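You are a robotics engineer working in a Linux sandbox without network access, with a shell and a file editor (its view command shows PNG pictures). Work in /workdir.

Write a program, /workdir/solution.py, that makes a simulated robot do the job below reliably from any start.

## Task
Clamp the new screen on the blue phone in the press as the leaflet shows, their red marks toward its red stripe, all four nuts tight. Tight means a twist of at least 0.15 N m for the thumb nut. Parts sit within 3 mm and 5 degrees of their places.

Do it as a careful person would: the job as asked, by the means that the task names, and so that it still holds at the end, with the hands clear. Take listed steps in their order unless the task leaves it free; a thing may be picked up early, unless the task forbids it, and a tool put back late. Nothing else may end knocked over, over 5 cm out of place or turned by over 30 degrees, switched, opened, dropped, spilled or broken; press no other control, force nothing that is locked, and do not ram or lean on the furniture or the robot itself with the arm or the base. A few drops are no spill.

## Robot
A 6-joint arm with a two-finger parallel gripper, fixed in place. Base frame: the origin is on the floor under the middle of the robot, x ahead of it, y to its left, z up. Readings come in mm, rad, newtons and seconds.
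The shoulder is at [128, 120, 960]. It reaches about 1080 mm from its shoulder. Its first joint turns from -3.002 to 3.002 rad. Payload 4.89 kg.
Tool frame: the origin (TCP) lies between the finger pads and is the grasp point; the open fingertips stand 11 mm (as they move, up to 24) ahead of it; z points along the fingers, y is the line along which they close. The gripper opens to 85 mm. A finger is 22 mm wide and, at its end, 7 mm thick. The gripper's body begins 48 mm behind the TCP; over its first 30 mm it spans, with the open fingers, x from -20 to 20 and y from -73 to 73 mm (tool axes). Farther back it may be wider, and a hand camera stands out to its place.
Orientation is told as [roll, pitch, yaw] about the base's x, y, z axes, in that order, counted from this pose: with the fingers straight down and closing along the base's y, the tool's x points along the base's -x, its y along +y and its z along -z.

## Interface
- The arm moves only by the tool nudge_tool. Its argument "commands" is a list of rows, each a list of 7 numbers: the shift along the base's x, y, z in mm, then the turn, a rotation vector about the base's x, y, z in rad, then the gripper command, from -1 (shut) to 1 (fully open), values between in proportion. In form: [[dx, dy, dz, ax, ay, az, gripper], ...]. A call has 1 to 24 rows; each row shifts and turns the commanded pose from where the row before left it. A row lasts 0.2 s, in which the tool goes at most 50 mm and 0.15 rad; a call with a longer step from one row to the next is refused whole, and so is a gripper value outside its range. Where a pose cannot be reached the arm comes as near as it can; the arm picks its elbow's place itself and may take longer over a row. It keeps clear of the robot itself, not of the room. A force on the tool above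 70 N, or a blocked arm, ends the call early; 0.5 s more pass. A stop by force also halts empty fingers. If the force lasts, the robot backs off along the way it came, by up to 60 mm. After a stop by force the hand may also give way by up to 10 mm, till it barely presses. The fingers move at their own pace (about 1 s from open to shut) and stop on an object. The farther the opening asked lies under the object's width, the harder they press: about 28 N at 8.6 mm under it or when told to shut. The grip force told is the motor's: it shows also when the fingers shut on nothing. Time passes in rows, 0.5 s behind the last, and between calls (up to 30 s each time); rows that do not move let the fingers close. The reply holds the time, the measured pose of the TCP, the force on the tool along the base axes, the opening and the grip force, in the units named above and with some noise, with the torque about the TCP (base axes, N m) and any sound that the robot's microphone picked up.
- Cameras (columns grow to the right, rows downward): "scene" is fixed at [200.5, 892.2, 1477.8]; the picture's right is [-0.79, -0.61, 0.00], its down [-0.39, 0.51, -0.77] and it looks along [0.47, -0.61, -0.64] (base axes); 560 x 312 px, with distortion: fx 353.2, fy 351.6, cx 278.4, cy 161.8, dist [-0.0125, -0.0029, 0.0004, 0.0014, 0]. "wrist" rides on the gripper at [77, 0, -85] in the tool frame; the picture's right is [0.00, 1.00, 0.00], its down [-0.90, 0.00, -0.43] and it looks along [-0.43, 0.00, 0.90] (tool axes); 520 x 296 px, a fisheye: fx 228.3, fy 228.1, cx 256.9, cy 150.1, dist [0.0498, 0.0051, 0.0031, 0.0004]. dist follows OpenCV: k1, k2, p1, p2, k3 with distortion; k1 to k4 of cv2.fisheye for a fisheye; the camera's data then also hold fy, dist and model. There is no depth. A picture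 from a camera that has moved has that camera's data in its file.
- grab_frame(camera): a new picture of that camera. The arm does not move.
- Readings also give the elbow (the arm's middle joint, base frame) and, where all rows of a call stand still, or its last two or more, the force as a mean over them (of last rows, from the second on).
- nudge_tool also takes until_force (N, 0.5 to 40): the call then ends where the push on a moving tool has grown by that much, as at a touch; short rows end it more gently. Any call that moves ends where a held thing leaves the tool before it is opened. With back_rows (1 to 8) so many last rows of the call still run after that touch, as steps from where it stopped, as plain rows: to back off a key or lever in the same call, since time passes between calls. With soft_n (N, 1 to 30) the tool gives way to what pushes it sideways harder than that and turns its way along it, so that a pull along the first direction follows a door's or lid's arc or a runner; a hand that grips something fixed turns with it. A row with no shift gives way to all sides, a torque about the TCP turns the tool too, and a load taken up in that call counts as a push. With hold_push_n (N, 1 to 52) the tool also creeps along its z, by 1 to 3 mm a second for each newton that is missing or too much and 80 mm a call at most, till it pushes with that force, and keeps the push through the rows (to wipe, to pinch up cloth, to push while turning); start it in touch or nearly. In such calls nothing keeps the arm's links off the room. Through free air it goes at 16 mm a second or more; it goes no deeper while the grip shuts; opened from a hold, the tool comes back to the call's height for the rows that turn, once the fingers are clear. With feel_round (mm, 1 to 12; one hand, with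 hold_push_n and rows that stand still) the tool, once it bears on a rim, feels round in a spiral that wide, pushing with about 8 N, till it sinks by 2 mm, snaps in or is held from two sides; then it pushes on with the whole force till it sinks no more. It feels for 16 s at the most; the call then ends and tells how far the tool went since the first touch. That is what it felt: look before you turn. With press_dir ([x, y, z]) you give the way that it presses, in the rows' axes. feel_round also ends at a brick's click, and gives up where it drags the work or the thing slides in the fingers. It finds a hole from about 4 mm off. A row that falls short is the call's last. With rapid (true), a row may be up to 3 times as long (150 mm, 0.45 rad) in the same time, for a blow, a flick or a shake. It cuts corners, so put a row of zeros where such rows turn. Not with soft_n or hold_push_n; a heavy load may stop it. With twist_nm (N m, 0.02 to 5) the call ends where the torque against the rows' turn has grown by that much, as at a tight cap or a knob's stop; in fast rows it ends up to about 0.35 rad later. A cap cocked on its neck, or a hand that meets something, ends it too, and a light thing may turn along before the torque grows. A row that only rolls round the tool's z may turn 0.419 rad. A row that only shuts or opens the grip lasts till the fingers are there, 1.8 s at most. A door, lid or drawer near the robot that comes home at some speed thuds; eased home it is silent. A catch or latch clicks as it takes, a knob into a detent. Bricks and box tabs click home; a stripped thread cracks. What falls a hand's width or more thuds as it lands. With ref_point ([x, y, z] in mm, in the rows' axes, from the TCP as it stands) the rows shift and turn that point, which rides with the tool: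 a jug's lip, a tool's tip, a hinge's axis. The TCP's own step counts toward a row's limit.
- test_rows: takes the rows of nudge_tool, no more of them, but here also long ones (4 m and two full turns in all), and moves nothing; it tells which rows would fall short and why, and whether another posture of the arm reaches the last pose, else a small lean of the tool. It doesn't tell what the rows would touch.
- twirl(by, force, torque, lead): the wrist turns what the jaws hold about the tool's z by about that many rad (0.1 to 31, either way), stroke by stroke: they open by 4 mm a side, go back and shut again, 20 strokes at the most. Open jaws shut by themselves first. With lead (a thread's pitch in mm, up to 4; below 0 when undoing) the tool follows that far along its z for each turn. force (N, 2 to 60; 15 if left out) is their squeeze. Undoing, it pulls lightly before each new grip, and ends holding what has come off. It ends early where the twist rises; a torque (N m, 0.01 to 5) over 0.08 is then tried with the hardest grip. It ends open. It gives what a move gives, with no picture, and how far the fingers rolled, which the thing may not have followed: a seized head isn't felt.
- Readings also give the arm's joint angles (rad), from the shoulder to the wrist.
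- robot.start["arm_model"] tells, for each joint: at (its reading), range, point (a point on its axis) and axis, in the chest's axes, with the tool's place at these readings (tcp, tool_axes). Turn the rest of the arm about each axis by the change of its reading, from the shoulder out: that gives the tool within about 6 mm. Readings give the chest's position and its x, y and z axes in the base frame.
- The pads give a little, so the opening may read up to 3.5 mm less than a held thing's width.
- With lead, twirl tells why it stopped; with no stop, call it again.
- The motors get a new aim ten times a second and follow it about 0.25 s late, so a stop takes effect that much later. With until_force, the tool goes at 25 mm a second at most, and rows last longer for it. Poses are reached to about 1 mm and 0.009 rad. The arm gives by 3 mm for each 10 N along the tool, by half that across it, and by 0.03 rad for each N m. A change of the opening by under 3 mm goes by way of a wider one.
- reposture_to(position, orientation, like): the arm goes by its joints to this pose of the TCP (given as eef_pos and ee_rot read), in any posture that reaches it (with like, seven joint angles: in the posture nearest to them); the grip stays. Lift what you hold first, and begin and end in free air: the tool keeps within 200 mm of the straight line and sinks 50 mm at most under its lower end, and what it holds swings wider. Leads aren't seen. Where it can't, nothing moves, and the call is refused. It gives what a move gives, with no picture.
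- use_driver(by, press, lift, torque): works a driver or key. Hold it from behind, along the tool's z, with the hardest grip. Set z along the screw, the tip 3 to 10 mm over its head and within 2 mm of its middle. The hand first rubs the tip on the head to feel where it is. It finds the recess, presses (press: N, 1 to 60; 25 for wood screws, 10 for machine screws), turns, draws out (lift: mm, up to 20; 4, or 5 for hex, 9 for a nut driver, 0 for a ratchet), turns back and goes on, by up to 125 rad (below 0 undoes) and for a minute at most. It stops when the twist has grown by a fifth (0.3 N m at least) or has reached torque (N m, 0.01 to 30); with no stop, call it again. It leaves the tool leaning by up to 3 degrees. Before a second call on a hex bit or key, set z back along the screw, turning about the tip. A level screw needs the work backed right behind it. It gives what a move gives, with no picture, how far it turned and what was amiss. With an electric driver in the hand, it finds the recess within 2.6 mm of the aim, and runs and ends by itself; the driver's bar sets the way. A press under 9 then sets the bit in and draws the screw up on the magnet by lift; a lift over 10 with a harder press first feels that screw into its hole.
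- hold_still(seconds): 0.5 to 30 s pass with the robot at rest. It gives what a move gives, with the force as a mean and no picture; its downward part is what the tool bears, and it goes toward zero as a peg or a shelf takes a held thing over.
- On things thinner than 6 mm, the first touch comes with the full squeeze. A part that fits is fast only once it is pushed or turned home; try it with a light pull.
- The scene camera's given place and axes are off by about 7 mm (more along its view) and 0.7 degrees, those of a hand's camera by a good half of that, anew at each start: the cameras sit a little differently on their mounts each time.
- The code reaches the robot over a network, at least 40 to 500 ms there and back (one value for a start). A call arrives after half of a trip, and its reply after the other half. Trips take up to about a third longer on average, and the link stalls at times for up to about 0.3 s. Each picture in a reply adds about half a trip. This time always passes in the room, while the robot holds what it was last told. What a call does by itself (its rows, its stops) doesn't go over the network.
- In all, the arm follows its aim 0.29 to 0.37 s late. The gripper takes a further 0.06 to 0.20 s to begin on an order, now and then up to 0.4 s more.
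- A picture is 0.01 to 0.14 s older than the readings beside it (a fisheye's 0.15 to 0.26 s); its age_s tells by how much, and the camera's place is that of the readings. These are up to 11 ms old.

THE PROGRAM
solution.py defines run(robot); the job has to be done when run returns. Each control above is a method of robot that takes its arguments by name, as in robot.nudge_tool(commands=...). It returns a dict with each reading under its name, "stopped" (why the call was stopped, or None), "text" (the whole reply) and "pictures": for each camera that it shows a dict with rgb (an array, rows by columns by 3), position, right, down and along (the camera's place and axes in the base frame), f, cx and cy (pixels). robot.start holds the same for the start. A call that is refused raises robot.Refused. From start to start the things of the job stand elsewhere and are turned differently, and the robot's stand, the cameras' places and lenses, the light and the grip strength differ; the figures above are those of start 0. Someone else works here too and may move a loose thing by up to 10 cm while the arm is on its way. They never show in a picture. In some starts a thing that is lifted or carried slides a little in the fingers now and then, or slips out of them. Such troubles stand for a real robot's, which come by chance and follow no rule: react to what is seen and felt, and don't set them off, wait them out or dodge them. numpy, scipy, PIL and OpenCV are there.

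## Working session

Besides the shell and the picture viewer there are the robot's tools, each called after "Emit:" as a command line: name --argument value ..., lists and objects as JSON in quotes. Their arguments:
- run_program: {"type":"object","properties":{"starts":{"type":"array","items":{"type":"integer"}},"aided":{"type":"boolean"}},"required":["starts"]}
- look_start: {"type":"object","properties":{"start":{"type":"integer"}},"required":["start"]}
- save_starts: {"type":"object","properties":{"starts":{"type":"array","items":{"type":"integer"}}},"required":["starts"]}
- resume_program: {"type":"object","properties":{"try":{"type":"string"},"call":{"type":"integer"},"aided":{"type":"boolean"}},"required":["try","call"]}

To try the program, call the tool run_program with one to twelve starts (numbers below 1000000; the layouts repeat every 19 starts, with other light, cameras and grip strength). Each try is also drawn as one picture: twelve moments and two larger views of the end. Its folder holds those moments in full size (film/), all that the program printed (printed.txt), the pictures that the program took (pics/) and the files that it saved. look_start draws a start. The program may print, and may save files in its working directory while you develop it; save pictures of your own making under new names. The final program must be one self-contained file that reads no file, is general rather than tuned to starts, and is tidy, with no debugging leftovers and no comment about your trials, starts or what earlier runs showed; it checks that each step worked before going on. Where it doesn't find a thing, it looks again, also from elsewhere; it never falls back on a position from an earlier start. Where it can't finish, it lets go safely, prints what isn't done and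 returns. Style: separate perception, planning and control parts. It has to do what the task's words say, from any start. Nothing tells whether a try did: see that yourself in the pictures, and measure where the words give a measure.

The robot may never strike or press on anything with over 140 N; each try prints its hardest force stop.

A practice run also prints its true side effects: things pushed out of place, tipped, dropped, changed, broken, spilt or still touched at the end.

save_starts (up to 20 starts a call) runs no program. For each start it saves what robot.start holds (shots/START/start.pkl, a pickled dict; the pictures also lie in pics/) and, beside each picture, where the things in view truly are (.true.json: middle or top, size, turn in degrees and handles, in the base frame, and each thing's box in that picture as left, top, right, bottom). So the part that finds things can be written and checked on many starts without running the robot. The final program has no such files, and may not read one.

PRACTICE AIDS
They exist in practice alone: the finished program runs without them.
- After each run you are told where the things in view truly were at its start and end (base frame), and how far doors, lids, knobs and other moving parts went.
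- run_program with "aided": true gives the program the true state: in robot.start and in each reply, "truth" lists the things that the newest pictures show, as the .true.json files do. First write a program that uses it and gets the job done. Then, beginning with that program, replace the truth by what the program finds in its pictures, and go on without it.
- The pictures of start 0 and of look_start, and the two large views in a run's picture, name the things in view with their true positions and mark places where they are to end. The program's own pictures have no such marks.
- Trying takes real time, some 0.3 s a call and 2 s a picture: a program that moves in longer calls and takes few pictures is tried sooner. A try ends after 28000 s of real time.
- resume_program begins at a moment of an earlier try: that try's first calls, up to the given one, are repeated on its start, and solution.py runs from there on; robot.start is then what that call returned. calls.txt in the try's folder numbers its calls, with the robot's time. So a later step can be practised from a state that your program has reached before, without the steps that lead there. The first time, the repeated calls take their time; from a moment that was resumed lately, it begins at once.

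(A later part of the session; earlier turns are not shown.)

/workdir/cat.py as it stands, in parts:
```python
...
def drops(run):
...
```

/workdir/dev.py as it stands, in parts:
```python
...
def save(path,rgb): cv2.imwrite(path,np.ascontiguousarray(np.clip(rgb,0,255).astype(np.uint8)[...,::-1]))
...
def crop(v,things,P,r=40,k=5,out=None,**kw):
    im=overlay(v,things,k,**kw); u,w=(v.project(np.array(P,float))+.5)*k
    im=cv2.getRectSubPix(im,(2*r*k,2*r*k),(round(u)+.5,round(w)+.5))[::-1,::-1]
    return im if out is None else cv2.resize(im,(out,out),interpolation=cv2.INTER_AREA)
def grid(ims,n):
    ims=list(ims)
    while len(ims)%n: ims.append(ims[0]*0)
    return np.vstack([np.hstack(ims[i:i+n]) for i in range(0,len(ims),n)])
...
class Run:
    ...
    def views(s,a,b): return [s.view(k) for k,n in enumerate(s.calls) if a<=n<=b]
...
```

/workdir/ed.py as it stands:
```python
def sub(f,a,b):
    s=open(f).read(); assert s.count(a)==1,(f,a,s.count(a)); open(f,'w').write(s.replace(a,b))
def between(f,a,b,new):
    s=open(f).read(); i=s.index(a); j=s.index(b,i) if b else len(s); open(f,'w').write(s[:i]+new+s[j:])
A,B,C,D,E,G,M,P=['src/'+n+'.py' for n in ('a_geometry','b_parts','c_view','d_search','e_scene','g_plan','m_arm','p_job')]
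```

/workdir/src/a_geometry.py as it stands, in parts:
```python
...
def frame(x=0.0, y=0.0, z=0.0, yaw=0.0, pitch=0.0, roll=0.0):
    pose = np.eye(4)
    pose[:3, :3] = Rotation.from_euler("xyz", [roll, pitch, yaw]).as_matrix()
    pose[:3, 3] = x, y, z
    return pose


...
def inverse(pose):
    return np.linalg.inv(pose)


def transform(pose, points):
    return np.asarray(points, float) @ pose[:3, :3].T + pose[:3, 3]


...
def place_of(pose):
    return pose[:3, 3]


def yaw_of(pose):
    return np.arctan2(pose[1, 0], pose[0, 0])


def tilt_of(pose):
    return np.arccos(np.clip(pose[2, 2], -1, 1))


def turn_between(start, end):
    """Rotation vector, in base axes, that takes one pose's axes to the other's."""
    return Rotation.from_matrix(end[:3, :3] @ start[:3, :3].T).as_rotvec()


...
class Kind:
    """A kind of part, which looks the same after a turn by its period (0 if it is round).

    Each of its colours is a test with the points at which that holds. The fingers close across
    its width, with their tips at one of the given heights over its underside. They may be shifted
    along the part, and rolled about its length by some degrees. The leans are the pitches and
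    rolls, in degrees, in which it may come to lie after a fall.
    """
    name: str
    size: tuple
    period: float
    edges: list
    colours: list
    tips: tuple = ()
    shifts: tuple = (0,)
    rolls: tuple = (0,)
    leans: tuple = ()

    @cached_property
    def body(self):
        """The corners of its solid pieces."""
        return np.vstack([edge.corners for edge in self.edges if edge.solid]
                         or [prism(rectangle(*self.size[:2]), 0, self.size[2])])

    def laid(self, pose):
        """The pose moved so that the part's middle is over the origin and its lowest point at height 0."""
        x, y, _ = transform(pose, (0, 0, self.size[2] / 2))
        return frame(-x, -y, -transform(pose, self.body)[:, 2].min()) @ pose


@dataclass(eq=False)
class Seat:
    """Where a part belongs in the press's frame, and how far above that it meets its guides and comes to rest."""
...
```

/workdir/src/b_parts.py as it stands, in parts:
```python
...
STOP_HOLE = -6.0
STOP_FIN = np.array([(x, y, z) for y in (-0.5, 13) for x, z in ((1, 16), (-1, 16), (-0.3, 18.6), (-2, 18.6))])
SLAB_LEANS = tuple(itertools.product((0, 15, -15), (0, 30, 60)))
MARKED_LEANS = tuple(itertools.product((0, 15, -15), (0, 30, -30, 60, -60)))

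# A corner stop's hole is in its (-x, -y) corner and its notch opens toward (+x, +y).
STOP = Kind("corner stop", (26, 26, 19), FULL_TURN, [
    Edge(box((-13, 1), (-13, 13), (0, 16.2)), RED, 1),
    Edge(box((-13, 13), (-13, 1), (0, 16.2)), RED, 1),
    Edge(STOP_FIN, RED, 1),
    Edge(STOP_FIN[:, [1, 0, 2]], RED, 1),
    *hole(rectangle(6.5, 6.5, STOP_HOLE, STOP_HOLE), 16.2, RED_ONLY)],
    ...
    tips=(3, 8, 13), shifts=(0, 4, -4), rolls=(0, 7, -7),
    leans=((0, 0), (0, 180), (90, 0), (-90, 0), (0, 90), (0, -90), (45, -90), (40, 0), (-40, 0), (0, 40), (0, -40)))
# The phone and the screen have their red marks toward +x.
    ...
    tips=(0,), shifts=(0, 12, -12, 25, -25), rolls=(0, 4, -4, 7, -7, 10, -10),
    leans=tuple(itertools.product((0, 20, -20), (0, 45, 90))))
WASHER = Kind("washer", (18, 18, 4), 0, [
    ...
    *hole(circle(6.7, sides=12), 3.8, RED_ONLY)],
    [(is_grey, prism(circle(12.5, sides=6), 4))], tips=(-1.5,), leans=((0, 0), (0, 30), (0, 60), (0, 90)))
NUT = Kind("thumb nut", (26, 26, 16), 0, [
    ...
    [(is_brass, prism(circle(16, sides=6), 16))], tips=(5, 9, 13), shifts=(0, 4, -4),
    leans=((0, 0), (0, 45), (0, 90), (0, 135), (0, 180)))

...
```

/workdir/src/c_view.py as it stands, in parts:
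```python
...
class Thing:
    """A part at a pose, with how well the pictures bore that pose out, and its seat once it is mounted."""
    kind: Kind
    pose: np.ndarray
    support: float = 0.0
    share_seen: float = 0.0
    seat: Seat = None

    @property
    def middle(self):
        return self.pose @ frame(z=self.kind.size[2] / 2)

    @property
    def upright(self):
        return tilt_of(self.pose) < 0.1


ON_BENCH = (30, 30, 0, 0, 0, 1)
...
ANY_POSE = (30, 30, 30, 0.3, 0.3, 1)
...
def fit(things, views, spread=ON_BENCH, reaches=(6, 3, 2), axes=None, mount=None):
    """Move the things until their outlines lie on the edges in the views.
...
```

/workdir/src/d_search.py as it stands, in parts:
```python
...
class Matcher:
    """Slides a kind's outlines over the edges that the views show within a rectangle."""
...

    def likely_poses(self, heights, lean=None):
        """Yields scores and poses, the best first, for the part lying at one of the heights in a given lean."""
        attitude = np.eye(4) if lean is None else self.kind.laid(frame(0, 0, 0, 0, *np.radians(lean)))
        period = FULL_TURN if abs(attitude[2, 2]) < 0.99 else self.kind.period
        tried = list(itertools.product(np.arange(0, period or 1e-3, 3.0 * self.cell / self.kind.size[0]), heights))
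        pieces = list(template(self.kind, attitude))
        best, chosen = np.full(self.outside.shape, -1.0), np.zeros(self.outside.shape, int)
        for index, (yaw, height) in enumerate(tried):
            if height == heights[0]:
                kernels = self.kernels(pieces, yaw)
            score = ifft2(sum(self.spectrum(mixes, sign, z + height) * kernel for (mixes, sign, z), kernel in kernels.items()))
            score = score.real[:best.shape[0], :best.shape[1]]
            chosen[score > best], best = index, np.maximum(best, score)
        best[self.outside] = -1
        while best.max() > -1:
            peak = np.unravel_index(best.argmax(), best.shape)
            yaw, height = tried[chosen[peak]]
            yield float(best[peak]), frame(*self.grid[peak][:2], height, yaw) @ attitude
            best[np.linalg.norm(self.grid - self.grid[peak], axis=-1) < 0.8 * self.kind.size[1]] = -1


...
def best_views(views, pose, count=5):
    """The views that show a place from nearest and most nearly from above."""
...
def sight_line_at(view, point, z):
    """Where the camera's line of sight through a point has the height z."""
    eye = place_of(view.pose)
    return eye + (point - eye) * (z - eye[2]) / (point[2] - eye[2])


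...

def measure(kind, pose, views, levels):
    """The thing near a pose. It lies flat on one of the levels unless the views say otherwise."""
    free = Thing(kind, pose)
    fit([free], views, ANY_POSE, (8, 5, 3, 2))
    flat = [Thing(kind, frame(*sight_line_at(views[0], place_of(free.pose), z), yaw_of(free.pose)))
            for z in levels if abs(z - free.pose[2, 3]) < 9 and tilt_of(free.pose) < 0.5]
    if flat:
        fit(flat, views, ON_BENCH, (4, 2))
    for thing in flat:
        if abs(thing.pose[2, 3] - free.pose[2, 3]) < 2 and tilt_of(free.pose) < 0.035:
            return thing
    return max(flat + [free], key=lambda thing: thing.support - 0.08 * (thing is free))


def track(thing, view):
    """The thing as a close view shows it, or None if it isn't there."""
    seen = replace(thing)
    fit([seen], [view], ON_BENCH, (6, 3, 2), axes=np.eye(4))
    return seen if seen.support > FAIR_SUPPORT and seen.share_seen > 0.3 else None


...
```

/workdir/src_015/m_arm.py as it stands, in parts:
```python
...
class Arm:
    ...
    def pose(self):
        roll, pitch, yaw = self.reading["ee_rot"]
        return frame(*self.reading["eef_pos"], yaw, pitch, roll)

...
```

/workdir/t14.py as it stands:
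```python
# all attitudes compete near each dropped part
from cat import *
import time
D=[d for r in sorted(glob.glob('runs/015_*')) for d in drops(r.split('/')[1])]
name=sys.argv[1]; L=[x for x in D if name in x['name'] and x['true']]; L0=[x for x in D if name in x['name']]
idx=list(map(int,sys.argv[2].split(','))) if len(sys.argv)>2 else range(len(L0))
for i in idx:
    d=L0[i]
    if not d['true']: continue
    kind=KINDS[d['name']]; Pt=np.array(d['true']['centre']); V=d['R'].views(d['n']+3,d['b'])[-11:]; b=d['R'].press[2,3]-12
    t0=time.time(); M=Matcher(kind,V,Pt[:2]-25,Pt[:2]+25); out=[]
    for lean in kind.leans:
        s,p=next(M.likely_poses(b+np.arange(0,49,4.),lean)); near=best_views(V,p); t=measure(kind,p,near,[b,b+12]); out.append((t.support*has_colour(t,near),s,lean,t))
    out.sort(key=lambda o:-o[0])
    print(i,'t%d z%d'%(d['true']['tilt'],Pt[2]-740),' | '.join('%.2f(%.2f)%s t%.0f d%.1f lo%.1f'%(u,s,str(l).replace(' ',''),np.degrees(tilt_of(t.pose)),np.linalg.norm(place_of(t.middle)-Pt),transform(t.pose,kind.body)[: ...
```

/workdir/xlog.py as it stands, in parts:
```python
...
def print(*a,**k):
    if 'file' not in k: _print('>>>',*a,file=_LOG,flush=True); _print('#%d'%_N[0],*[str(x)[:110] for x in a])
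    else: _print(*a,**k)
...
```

```bash
cd /workdir && cat > e2.py <<'E'
from ed import *
sub(A,'''    along the part, and rolled about its length by some degrees. The leans are the pitches and
    rolls, in degrees, in which it may come to lie after a fall.
''','''    along the part, and rolled about its length by some degrees. After a fall it may lie at a
    pitch and roll, in degrees, at which it rests on a level or leans on something.
''')
sub(A,'''    leans: tuple = ()
''','''    rests: tuple = ((0, 0),)
    leans: tuple = ()
''')
sub(A,'''        return frame(-x, -y, -transform(pose, self.body)[:, 2].min()) @ pose
''','''        return frame(-x, -y, -transform(pose, self.body)[:, 2].min()) @ pose

    def lying(self, angles):
        return self.laid(frame(0, 0, 0, 0, *np.radians(angles))) if any(angles) else np.eye(4)
''')
sub(B,'''SLAB_LEANS = tuple(itertools.product((0, 15, -15), (0, 30, 60)))
MARKED_LEANS = tuple(itertools.product((0, 15, -15), (0, 30, -30, 60, -60)))
''','''SLAB_LEANS = ((15, 0), *itertools.product((0, 15, -15), (30, 60)))
MARKED_LEANS = (*SLAB_LEANS, *((-pitch, -roll) for pitch, roll in SLAB_LEANS))
''')
sub(B,'''    leans=((0, 0), (0, 180), (90, 0), (-90, 0), (0, 90), (0, -90), (45, -90), (40, 0), (-40, 0), (0, 40), (0, -40)))''',
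'''    rests=((0, 0), (0, 180), (0, -166), (14, 180), (90, 0), (-90, 0), (0, 90), (0, -90), (45, -90)),
    leans=((40, 0), (-40, 0), (0, 40), (0, -40)))''')
sub(B,'''    leans=tuple(itertools.product((0, 20, -20), (0, 45, 90))))''','''    rests=((0, 0), (0, 90)), leans=((20, 0), (20, 90), (0, 45), (20, 45), (-20, 45)))''')
sub(B,'leans=((0, 0), (0, 30), (0, 60), (0, 90)))','leans=((0, 30), (0, 60), (0, 90)))')
sub(B,'leans=((0, 0), (0, 45), (0, 90), (0, 135), (0, 180)))','rests=((0, 0), (0, 47), (0, 90), (0, 180)), leans=((0, 135),))')
sub(C,'''    seat: Seat = None

''','''    seat: Seat = None
    resting: bool = True

    @property
    def merit(self):
        """A pose in which it would rest on a level is likelier than one that needs a prop."""
        return self.support - 0.08 * (not self.resting)

''')
sub(D,'''    def likely_poses(self, heights, lean=None):
        """Yields scores and poses, the best first, for the part lying at one of the heights in a given lean."""
        attitude = np.eye(4) if lean is None else self.kind.laid(frame(0, 0, 0, 0, *np.radians(lean)))
''','''    def likely_poses(self, heights, angles=(0, 0)):
        """Yields scores and poses, the best first, for the part lying at these angles at one of the heights."""
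        attitude = self.kind.lying(angles)
''')
between(D,'def measure(','def track(','''def measure(kind, pose, views, levels):
    """The thing near a pose. It rests on one of the levels unless the views say otherwise."""
    free = Thing(kind, pose, resting=False)
    fit([free], views, ANY_POSE, (8, 5, 3, 2))
    options = [free]
    for attitude, z in itertools.product(map(kind.lying, kind.rests), levels):
        under = free.pose @ inverse(attitude)
        if abs(z - under[2, 3]) < 9 and tilt_of(under) < 0.5:
            thing = Thing(kind, frame(*sight_line_at(views[0], place_of(under), z), yaw_of(under)) @ attitude)
            fit([thing], views, ON_BENCH, (4, 2), axes=np.eye(4))
            if abs(z - under[2, 3]) < 2 and tilt_of(under) < 0.035:
                return thing
            options.append(thing)
    return max(options, key=lambda thing: thing.merit)


''')
E
python3 e2.py && python3 - <<'E'
s=open('/workdir/t14.py').read()
s=s.replace("kind.leans:","kind.rests+kind.leans:").replace("t.support*has","t.merit*has")
s=s.replace("    out.sort(key=lambda o:-o[0])\n","    out.sort(key=lambda o:-o[0]); out=[o for k,o in enumerate(out) if not any(np.linalg.norm(turn_between(o[3].pose,q[3].pose))<.3 for q in out[:k])]\n")
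open('/workdir/t14.py','w').write(s)
E
export OMP_NUM_THREADS=1 OPENBLAS_NUM_THREADS=1; (python3 t14.py stop 0,1,2,3,4,5,6,7,8,9,10,11,12,13 > o1.txt 2>&1 & python3 t14.py stop 14,15,16,17,18,19,20,21,22,23,24,25,26,27 > o2.txt 2>&1; wait); cat o1.txt o2.txt | cut -d'|' -f1,2
```

```text
0 t165 z10 0.76(0.67)(0,0) t18 d3.4 lo0.3 | 0.64(0.41)(0,-40) t38 d6.4 lo0.7 
1 t0 z21 0.93(0.75)(0,0) t0 d1.0 lo12.0 | 0.92(0.59)(14,180) t180 d1.5 lo12.0 
2 t0 z9 0.96(0.56)(0,40) t0 d1.0 lo0.0 | 0.94(0.58)(14,180) t180 d1.0 lo0.0 
3 t165 z22 0.90(0.50)(0,40) t16 d3.9 lo13.2 | 0.89(0.80)(0,180) t164 d1.2 lo13.1 
4 t0 z9 0.85(0.79)(0,0) t0 d1.1 lo0.0 | 0.76(0.43)(0,-166) t180 d0.8 lo0.0 
5 t90 z10 0.78(0.63)(45,-90) t90 d2.8 lo0.0 | 0.58(0.49)(-90,0) t90 d5.9 lo0.0 
6 t0 z9 0.93(0.49)(0,40) t0 d0.8 lo0.0 | 0.79(0.64)(0,180) t177 d2.2 lo-2.9 
7 t0 z21 0.84(0.76)(0,0) t0 d1.3 lo12.0 | 0.77(0.78)(0,180) t180 d0.1 lo12.0 
8 t0 z9 0.88(0.42)(40,0) t0 d0.7 lo0.0 | 0.78(0.65)(0,180) t180 d0.5 lo0.0 
9 t90 z13 0.79(0.62)(-90,0) t90 d1.1 lo0.0 | 0.68(0.64)(0,90) t90 d3.0 lo0.0 
10 t0 z21 0.97(0.58)(-40,0) t0 d0.8 lo12.0 | 0.89(0.83)(0,180) t180 d0.8 lo12.0 
11 t177 z10 0.87(0.77)(0,180) t180 d1.7 lo0.0 | 0.86(0.71)(0,0) t1 d3.5 lo3.9 
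12 t90 z25 0.88(0.66)(-90,0) t90 d0.7 lo12.0 | 0.77(0.59)(0,-90) t90 d0.6 lo12.0 
13 t0 z9 0.85(0.54)(-40,0) t0 d1.2 lo0.0 | 0.81(0.68)(0,180) t180 d1.0 lo0.0 
14 t0 z9 0.86(0.80)(0,0) t0 d1.1 lo0.0 | 0.80(0.63)(0,180) t180 d0.7 lo0.0 
15 t0 z9 0.98(0.64)(0,0) t0 d0.9 lo0.0 | 0.92(0.54)(0,180) t180 d1.1 lo0.0 
16 t165 z10 0.87(0.42)(0,-40) t15 d3.4 lo0.1 | 0.83(0.57)(14,180) t165 d0.7 lo0.3 
17 t0 z21 0.84(0.61)(0,40) t0 d1.5 lo12.0 | 0.80(0.66)(14,180) t180 d1.1 lo12.0 
18 t0 z9 0.92(0.37)(40,0) t0 d1.2 lo0.0 | 0.86(0.61)(0,180) t180 d1.0 lo0.0 
19 t0 z21 0.87(0.44)(40,0) t0 d0.9 lo12.0 | 0.82(0.85)(0,180) t180 d0.7 lo12.0 
20 t0 z9 0.88(0.76)(0,0) t0 d0.9 lo0.0 | 0.80(0.43)(14,180) t180 d0.8 lo0.0 
21 t90 z13 0.79(0.64)(0,90) t90 d1.0 lo0.0 | 0.72(0.65)(-90,0) t90 d2.9 lo0.0 
22 t0 z9 0.99(0.41)(0,-40) t0 d0.7 lo0.0 | 0.93(0.74)(0,180) t180 d1.0 lo0.0 
23 t0 z21 0.91(0.51)(40,0) t0 d0.7 lo12.0 | 0.83(0.72)(0,-166) t180 d0.7 lo12.0 
24 t0 z9 0.94(0.42)(40,0) t0 d1.6 lo0.0 | 0.92(0.59)(0,-166) t180 d1.9 lo0.0 
25 t0 z9 0.92(0.77)(0,0) t0 d1.0 lo0.0 | 0.83(0.68)(0,180) t176 d1.3 lo-1.6 
26 t0 z9 0.92(0.57)(-40,0) t0 d1.3 lo0.0 | 0.82(0.60)(0,-166) t180 d1.4 lo0.0 
27 t0 z9 0.84(0.43)(0,-40) t0 d1.6 lo0.0 | 0.76(0.62)(14,180) t162 d2.0 lo-3.2 
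```

```bash
cd /workdir && cat > t15.py <<'E'
from cat import *
D=[d for r in sorted(glob.glob('runs/015_*')) for d in drops(r.split('/')[1])]
L0=[x for x in D if 'stop' in x['name']]; ims=[]
for i in (0,3,16,11):
    d=L0[i]; kind=STOP; Pt=np.array(d['true']['centre']); V=d['R'].views(d['n']+3,d['b'])[-11:]; b=d['R'].press[2,3]-12
    print(d['true'])
    M=Matcher(kind,V,Pt[:2]-25,Pt[:2]+25); s,p=next(M.likely_poses(b+np.arange(0,49,4.))); near=best_views(V,p)
    t=Thing(kind,p); fit([t],near,ANY_POSE,(8,5,3,2)); print(' up',t.pose[2,:3],t.support)
    f=Thing(kind,t.pose@frame(z=16.2,yaw=np.pi/2,roll=np.pi)); fit([f],near,ANY_POSE,(4,2)); print(' flip',f.pose[2,:3],f.support,transform(f.pose,kind.body)[:,2].min()-b, place_of(f.middle)-Pt)
    for v in near: ims.append(crop(v,[f],Pt,24,6,260))
save('v/a.png',grid(ims,5))
print(STOP.lying((0,-166))[2],STOP.lying((14,180))[2])
E
python3 t15.py
```

```text
{'name': 'corner stop', 'centre': [756.0, 485.0, 750.0], 'size': [26.0, 26.0, 19.0], 'yaw': 179.0, 'tilt': 165, 'foot_top_z': [737.0, 762.0]}
 up [ 0.3  -0.01  0.95] 0.8431372549019608
 flip [-0.02  0.3  -0.95] 0.8394495412844036 0.31066901610029163 [ 0.18 -1.    0.49]
{'name': 'corner stop', 'centre': [633.0, 396.0, 762.0], 'size': [26.0, 26.0, 19.0], 'yaw': -175.0, 'tilt': 165, 'foot_top_z': [749.0, 774.0]}
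 up [ 0.28 -0.    0.96] 0.9813084112149533
 flip [-0.01  0.27 -0.96] 0.9737609329446064 13.236943110449374 [ 0.12 -0.87  0.91]
{'name': 'corner stop', 'centre': [625.0, 313.0, 750.0], 'size': [26.0, 26.0, 19.0], 'yaw': -39.0, 'tilt': 165, 'foot_top_z': [737.0, 762.0]}
 up [0.22 0.03 0.97] 0.8521739130434782
 flip [-0.    0.25 -0.97] 0.9203539823008849 0.5540735709614637 [ 0.2  -0.14  0.72]
{'name': 'corner stop', 'centre': [819.0, 357.0, 750.0], 'size': [26.0, 26.0, 19.0], 'yaw': -3.0, 'tilt': 177, 'foot_top_z': [740.0, 760.0]}
 up [-0.02 -0.01  1.  ] 0.9431818181818182
 flip [-0.01 -0.03 -1.  ] 0.9330708661417323 1.457568322303473 [-0.32  0.5   0.66]
[ 0.   -0.24 -0.97 21.19] [-0.24  0.   -0.97 21.19]
```

View /workdir/v/a.png

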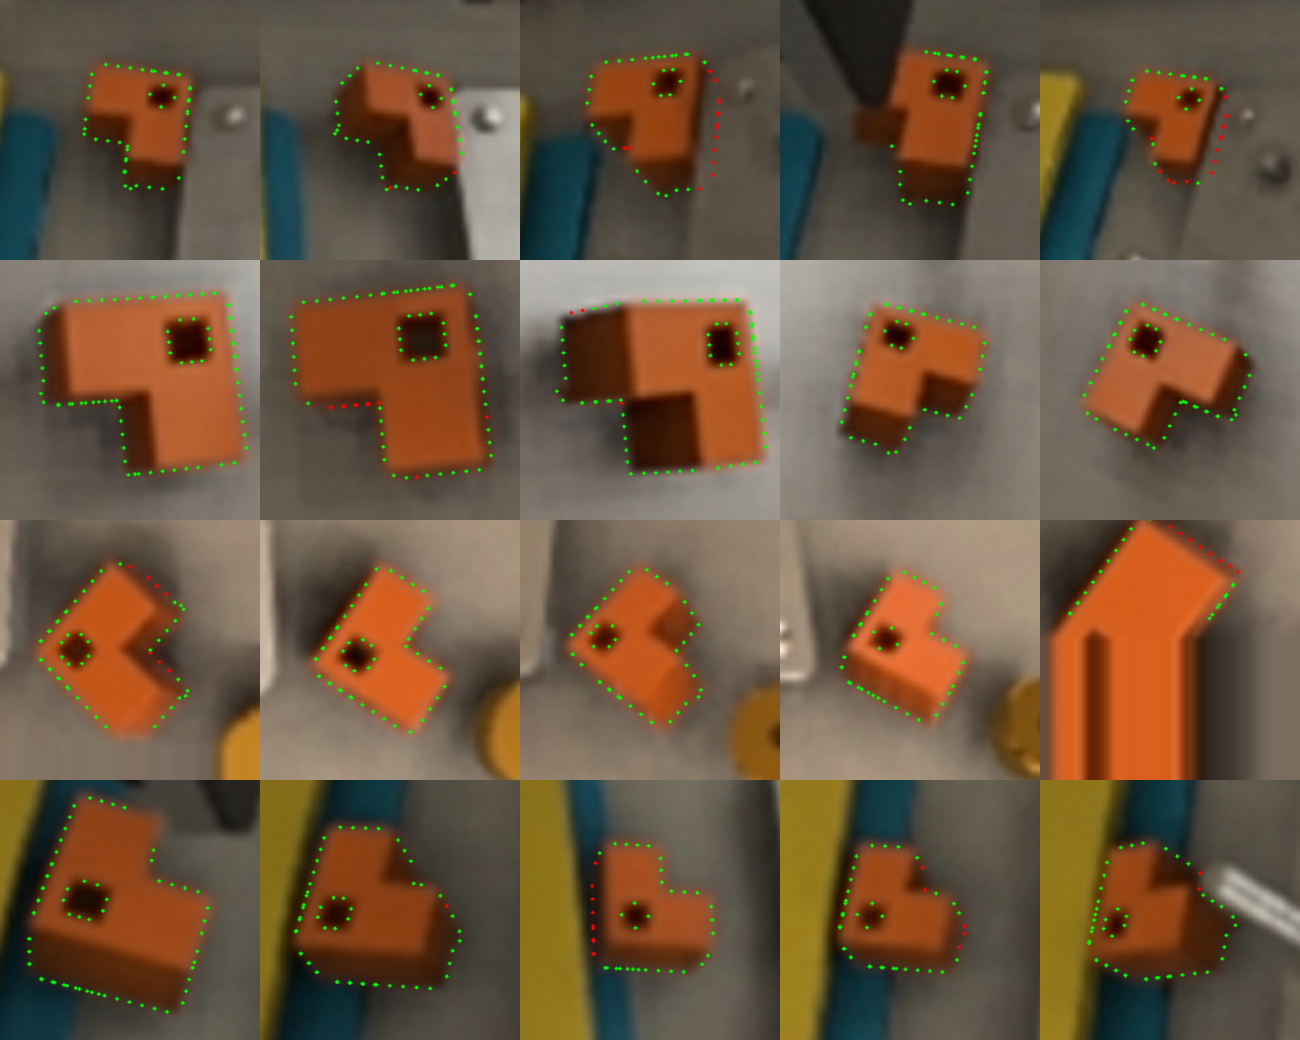

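```bash
cd /workdir && python3 - <<'E'
from ed import *
sub(B,'(0, -166), (14, 180)','(0, 165), (-15, 180)')
sub(B,'(-0.3, 18.6), (-2, 18.6)','(-0.3, 19), (-2, 19)')
E
export OMP_NUM_THREADS=1 OPENBLAS_NUM_THREADS=1; (python3 t14.py stop 0,1,2,3,11,13,16,17,24,27 > o1.txt 2>&1; python3 t14.py bar >> o1.txt 2>&1;  python3 t14.py phone >> o1.txt 2>&1; python3 t14.py pad >> o1.txt 2>&1 ) & (python3 t14.py washer > o2.txt 2>&1; python3 t14.py screen >> o2.txt 2>&1; python3 t14.py plate >> o2.txt 2>&1 ); wait; cat o1.txt o2.txt | cut -d'|' -f1,2
```

```text
Still running in the background as job /tmp/bash_jobs.1000/68b143cd588a (pid 5854).
```

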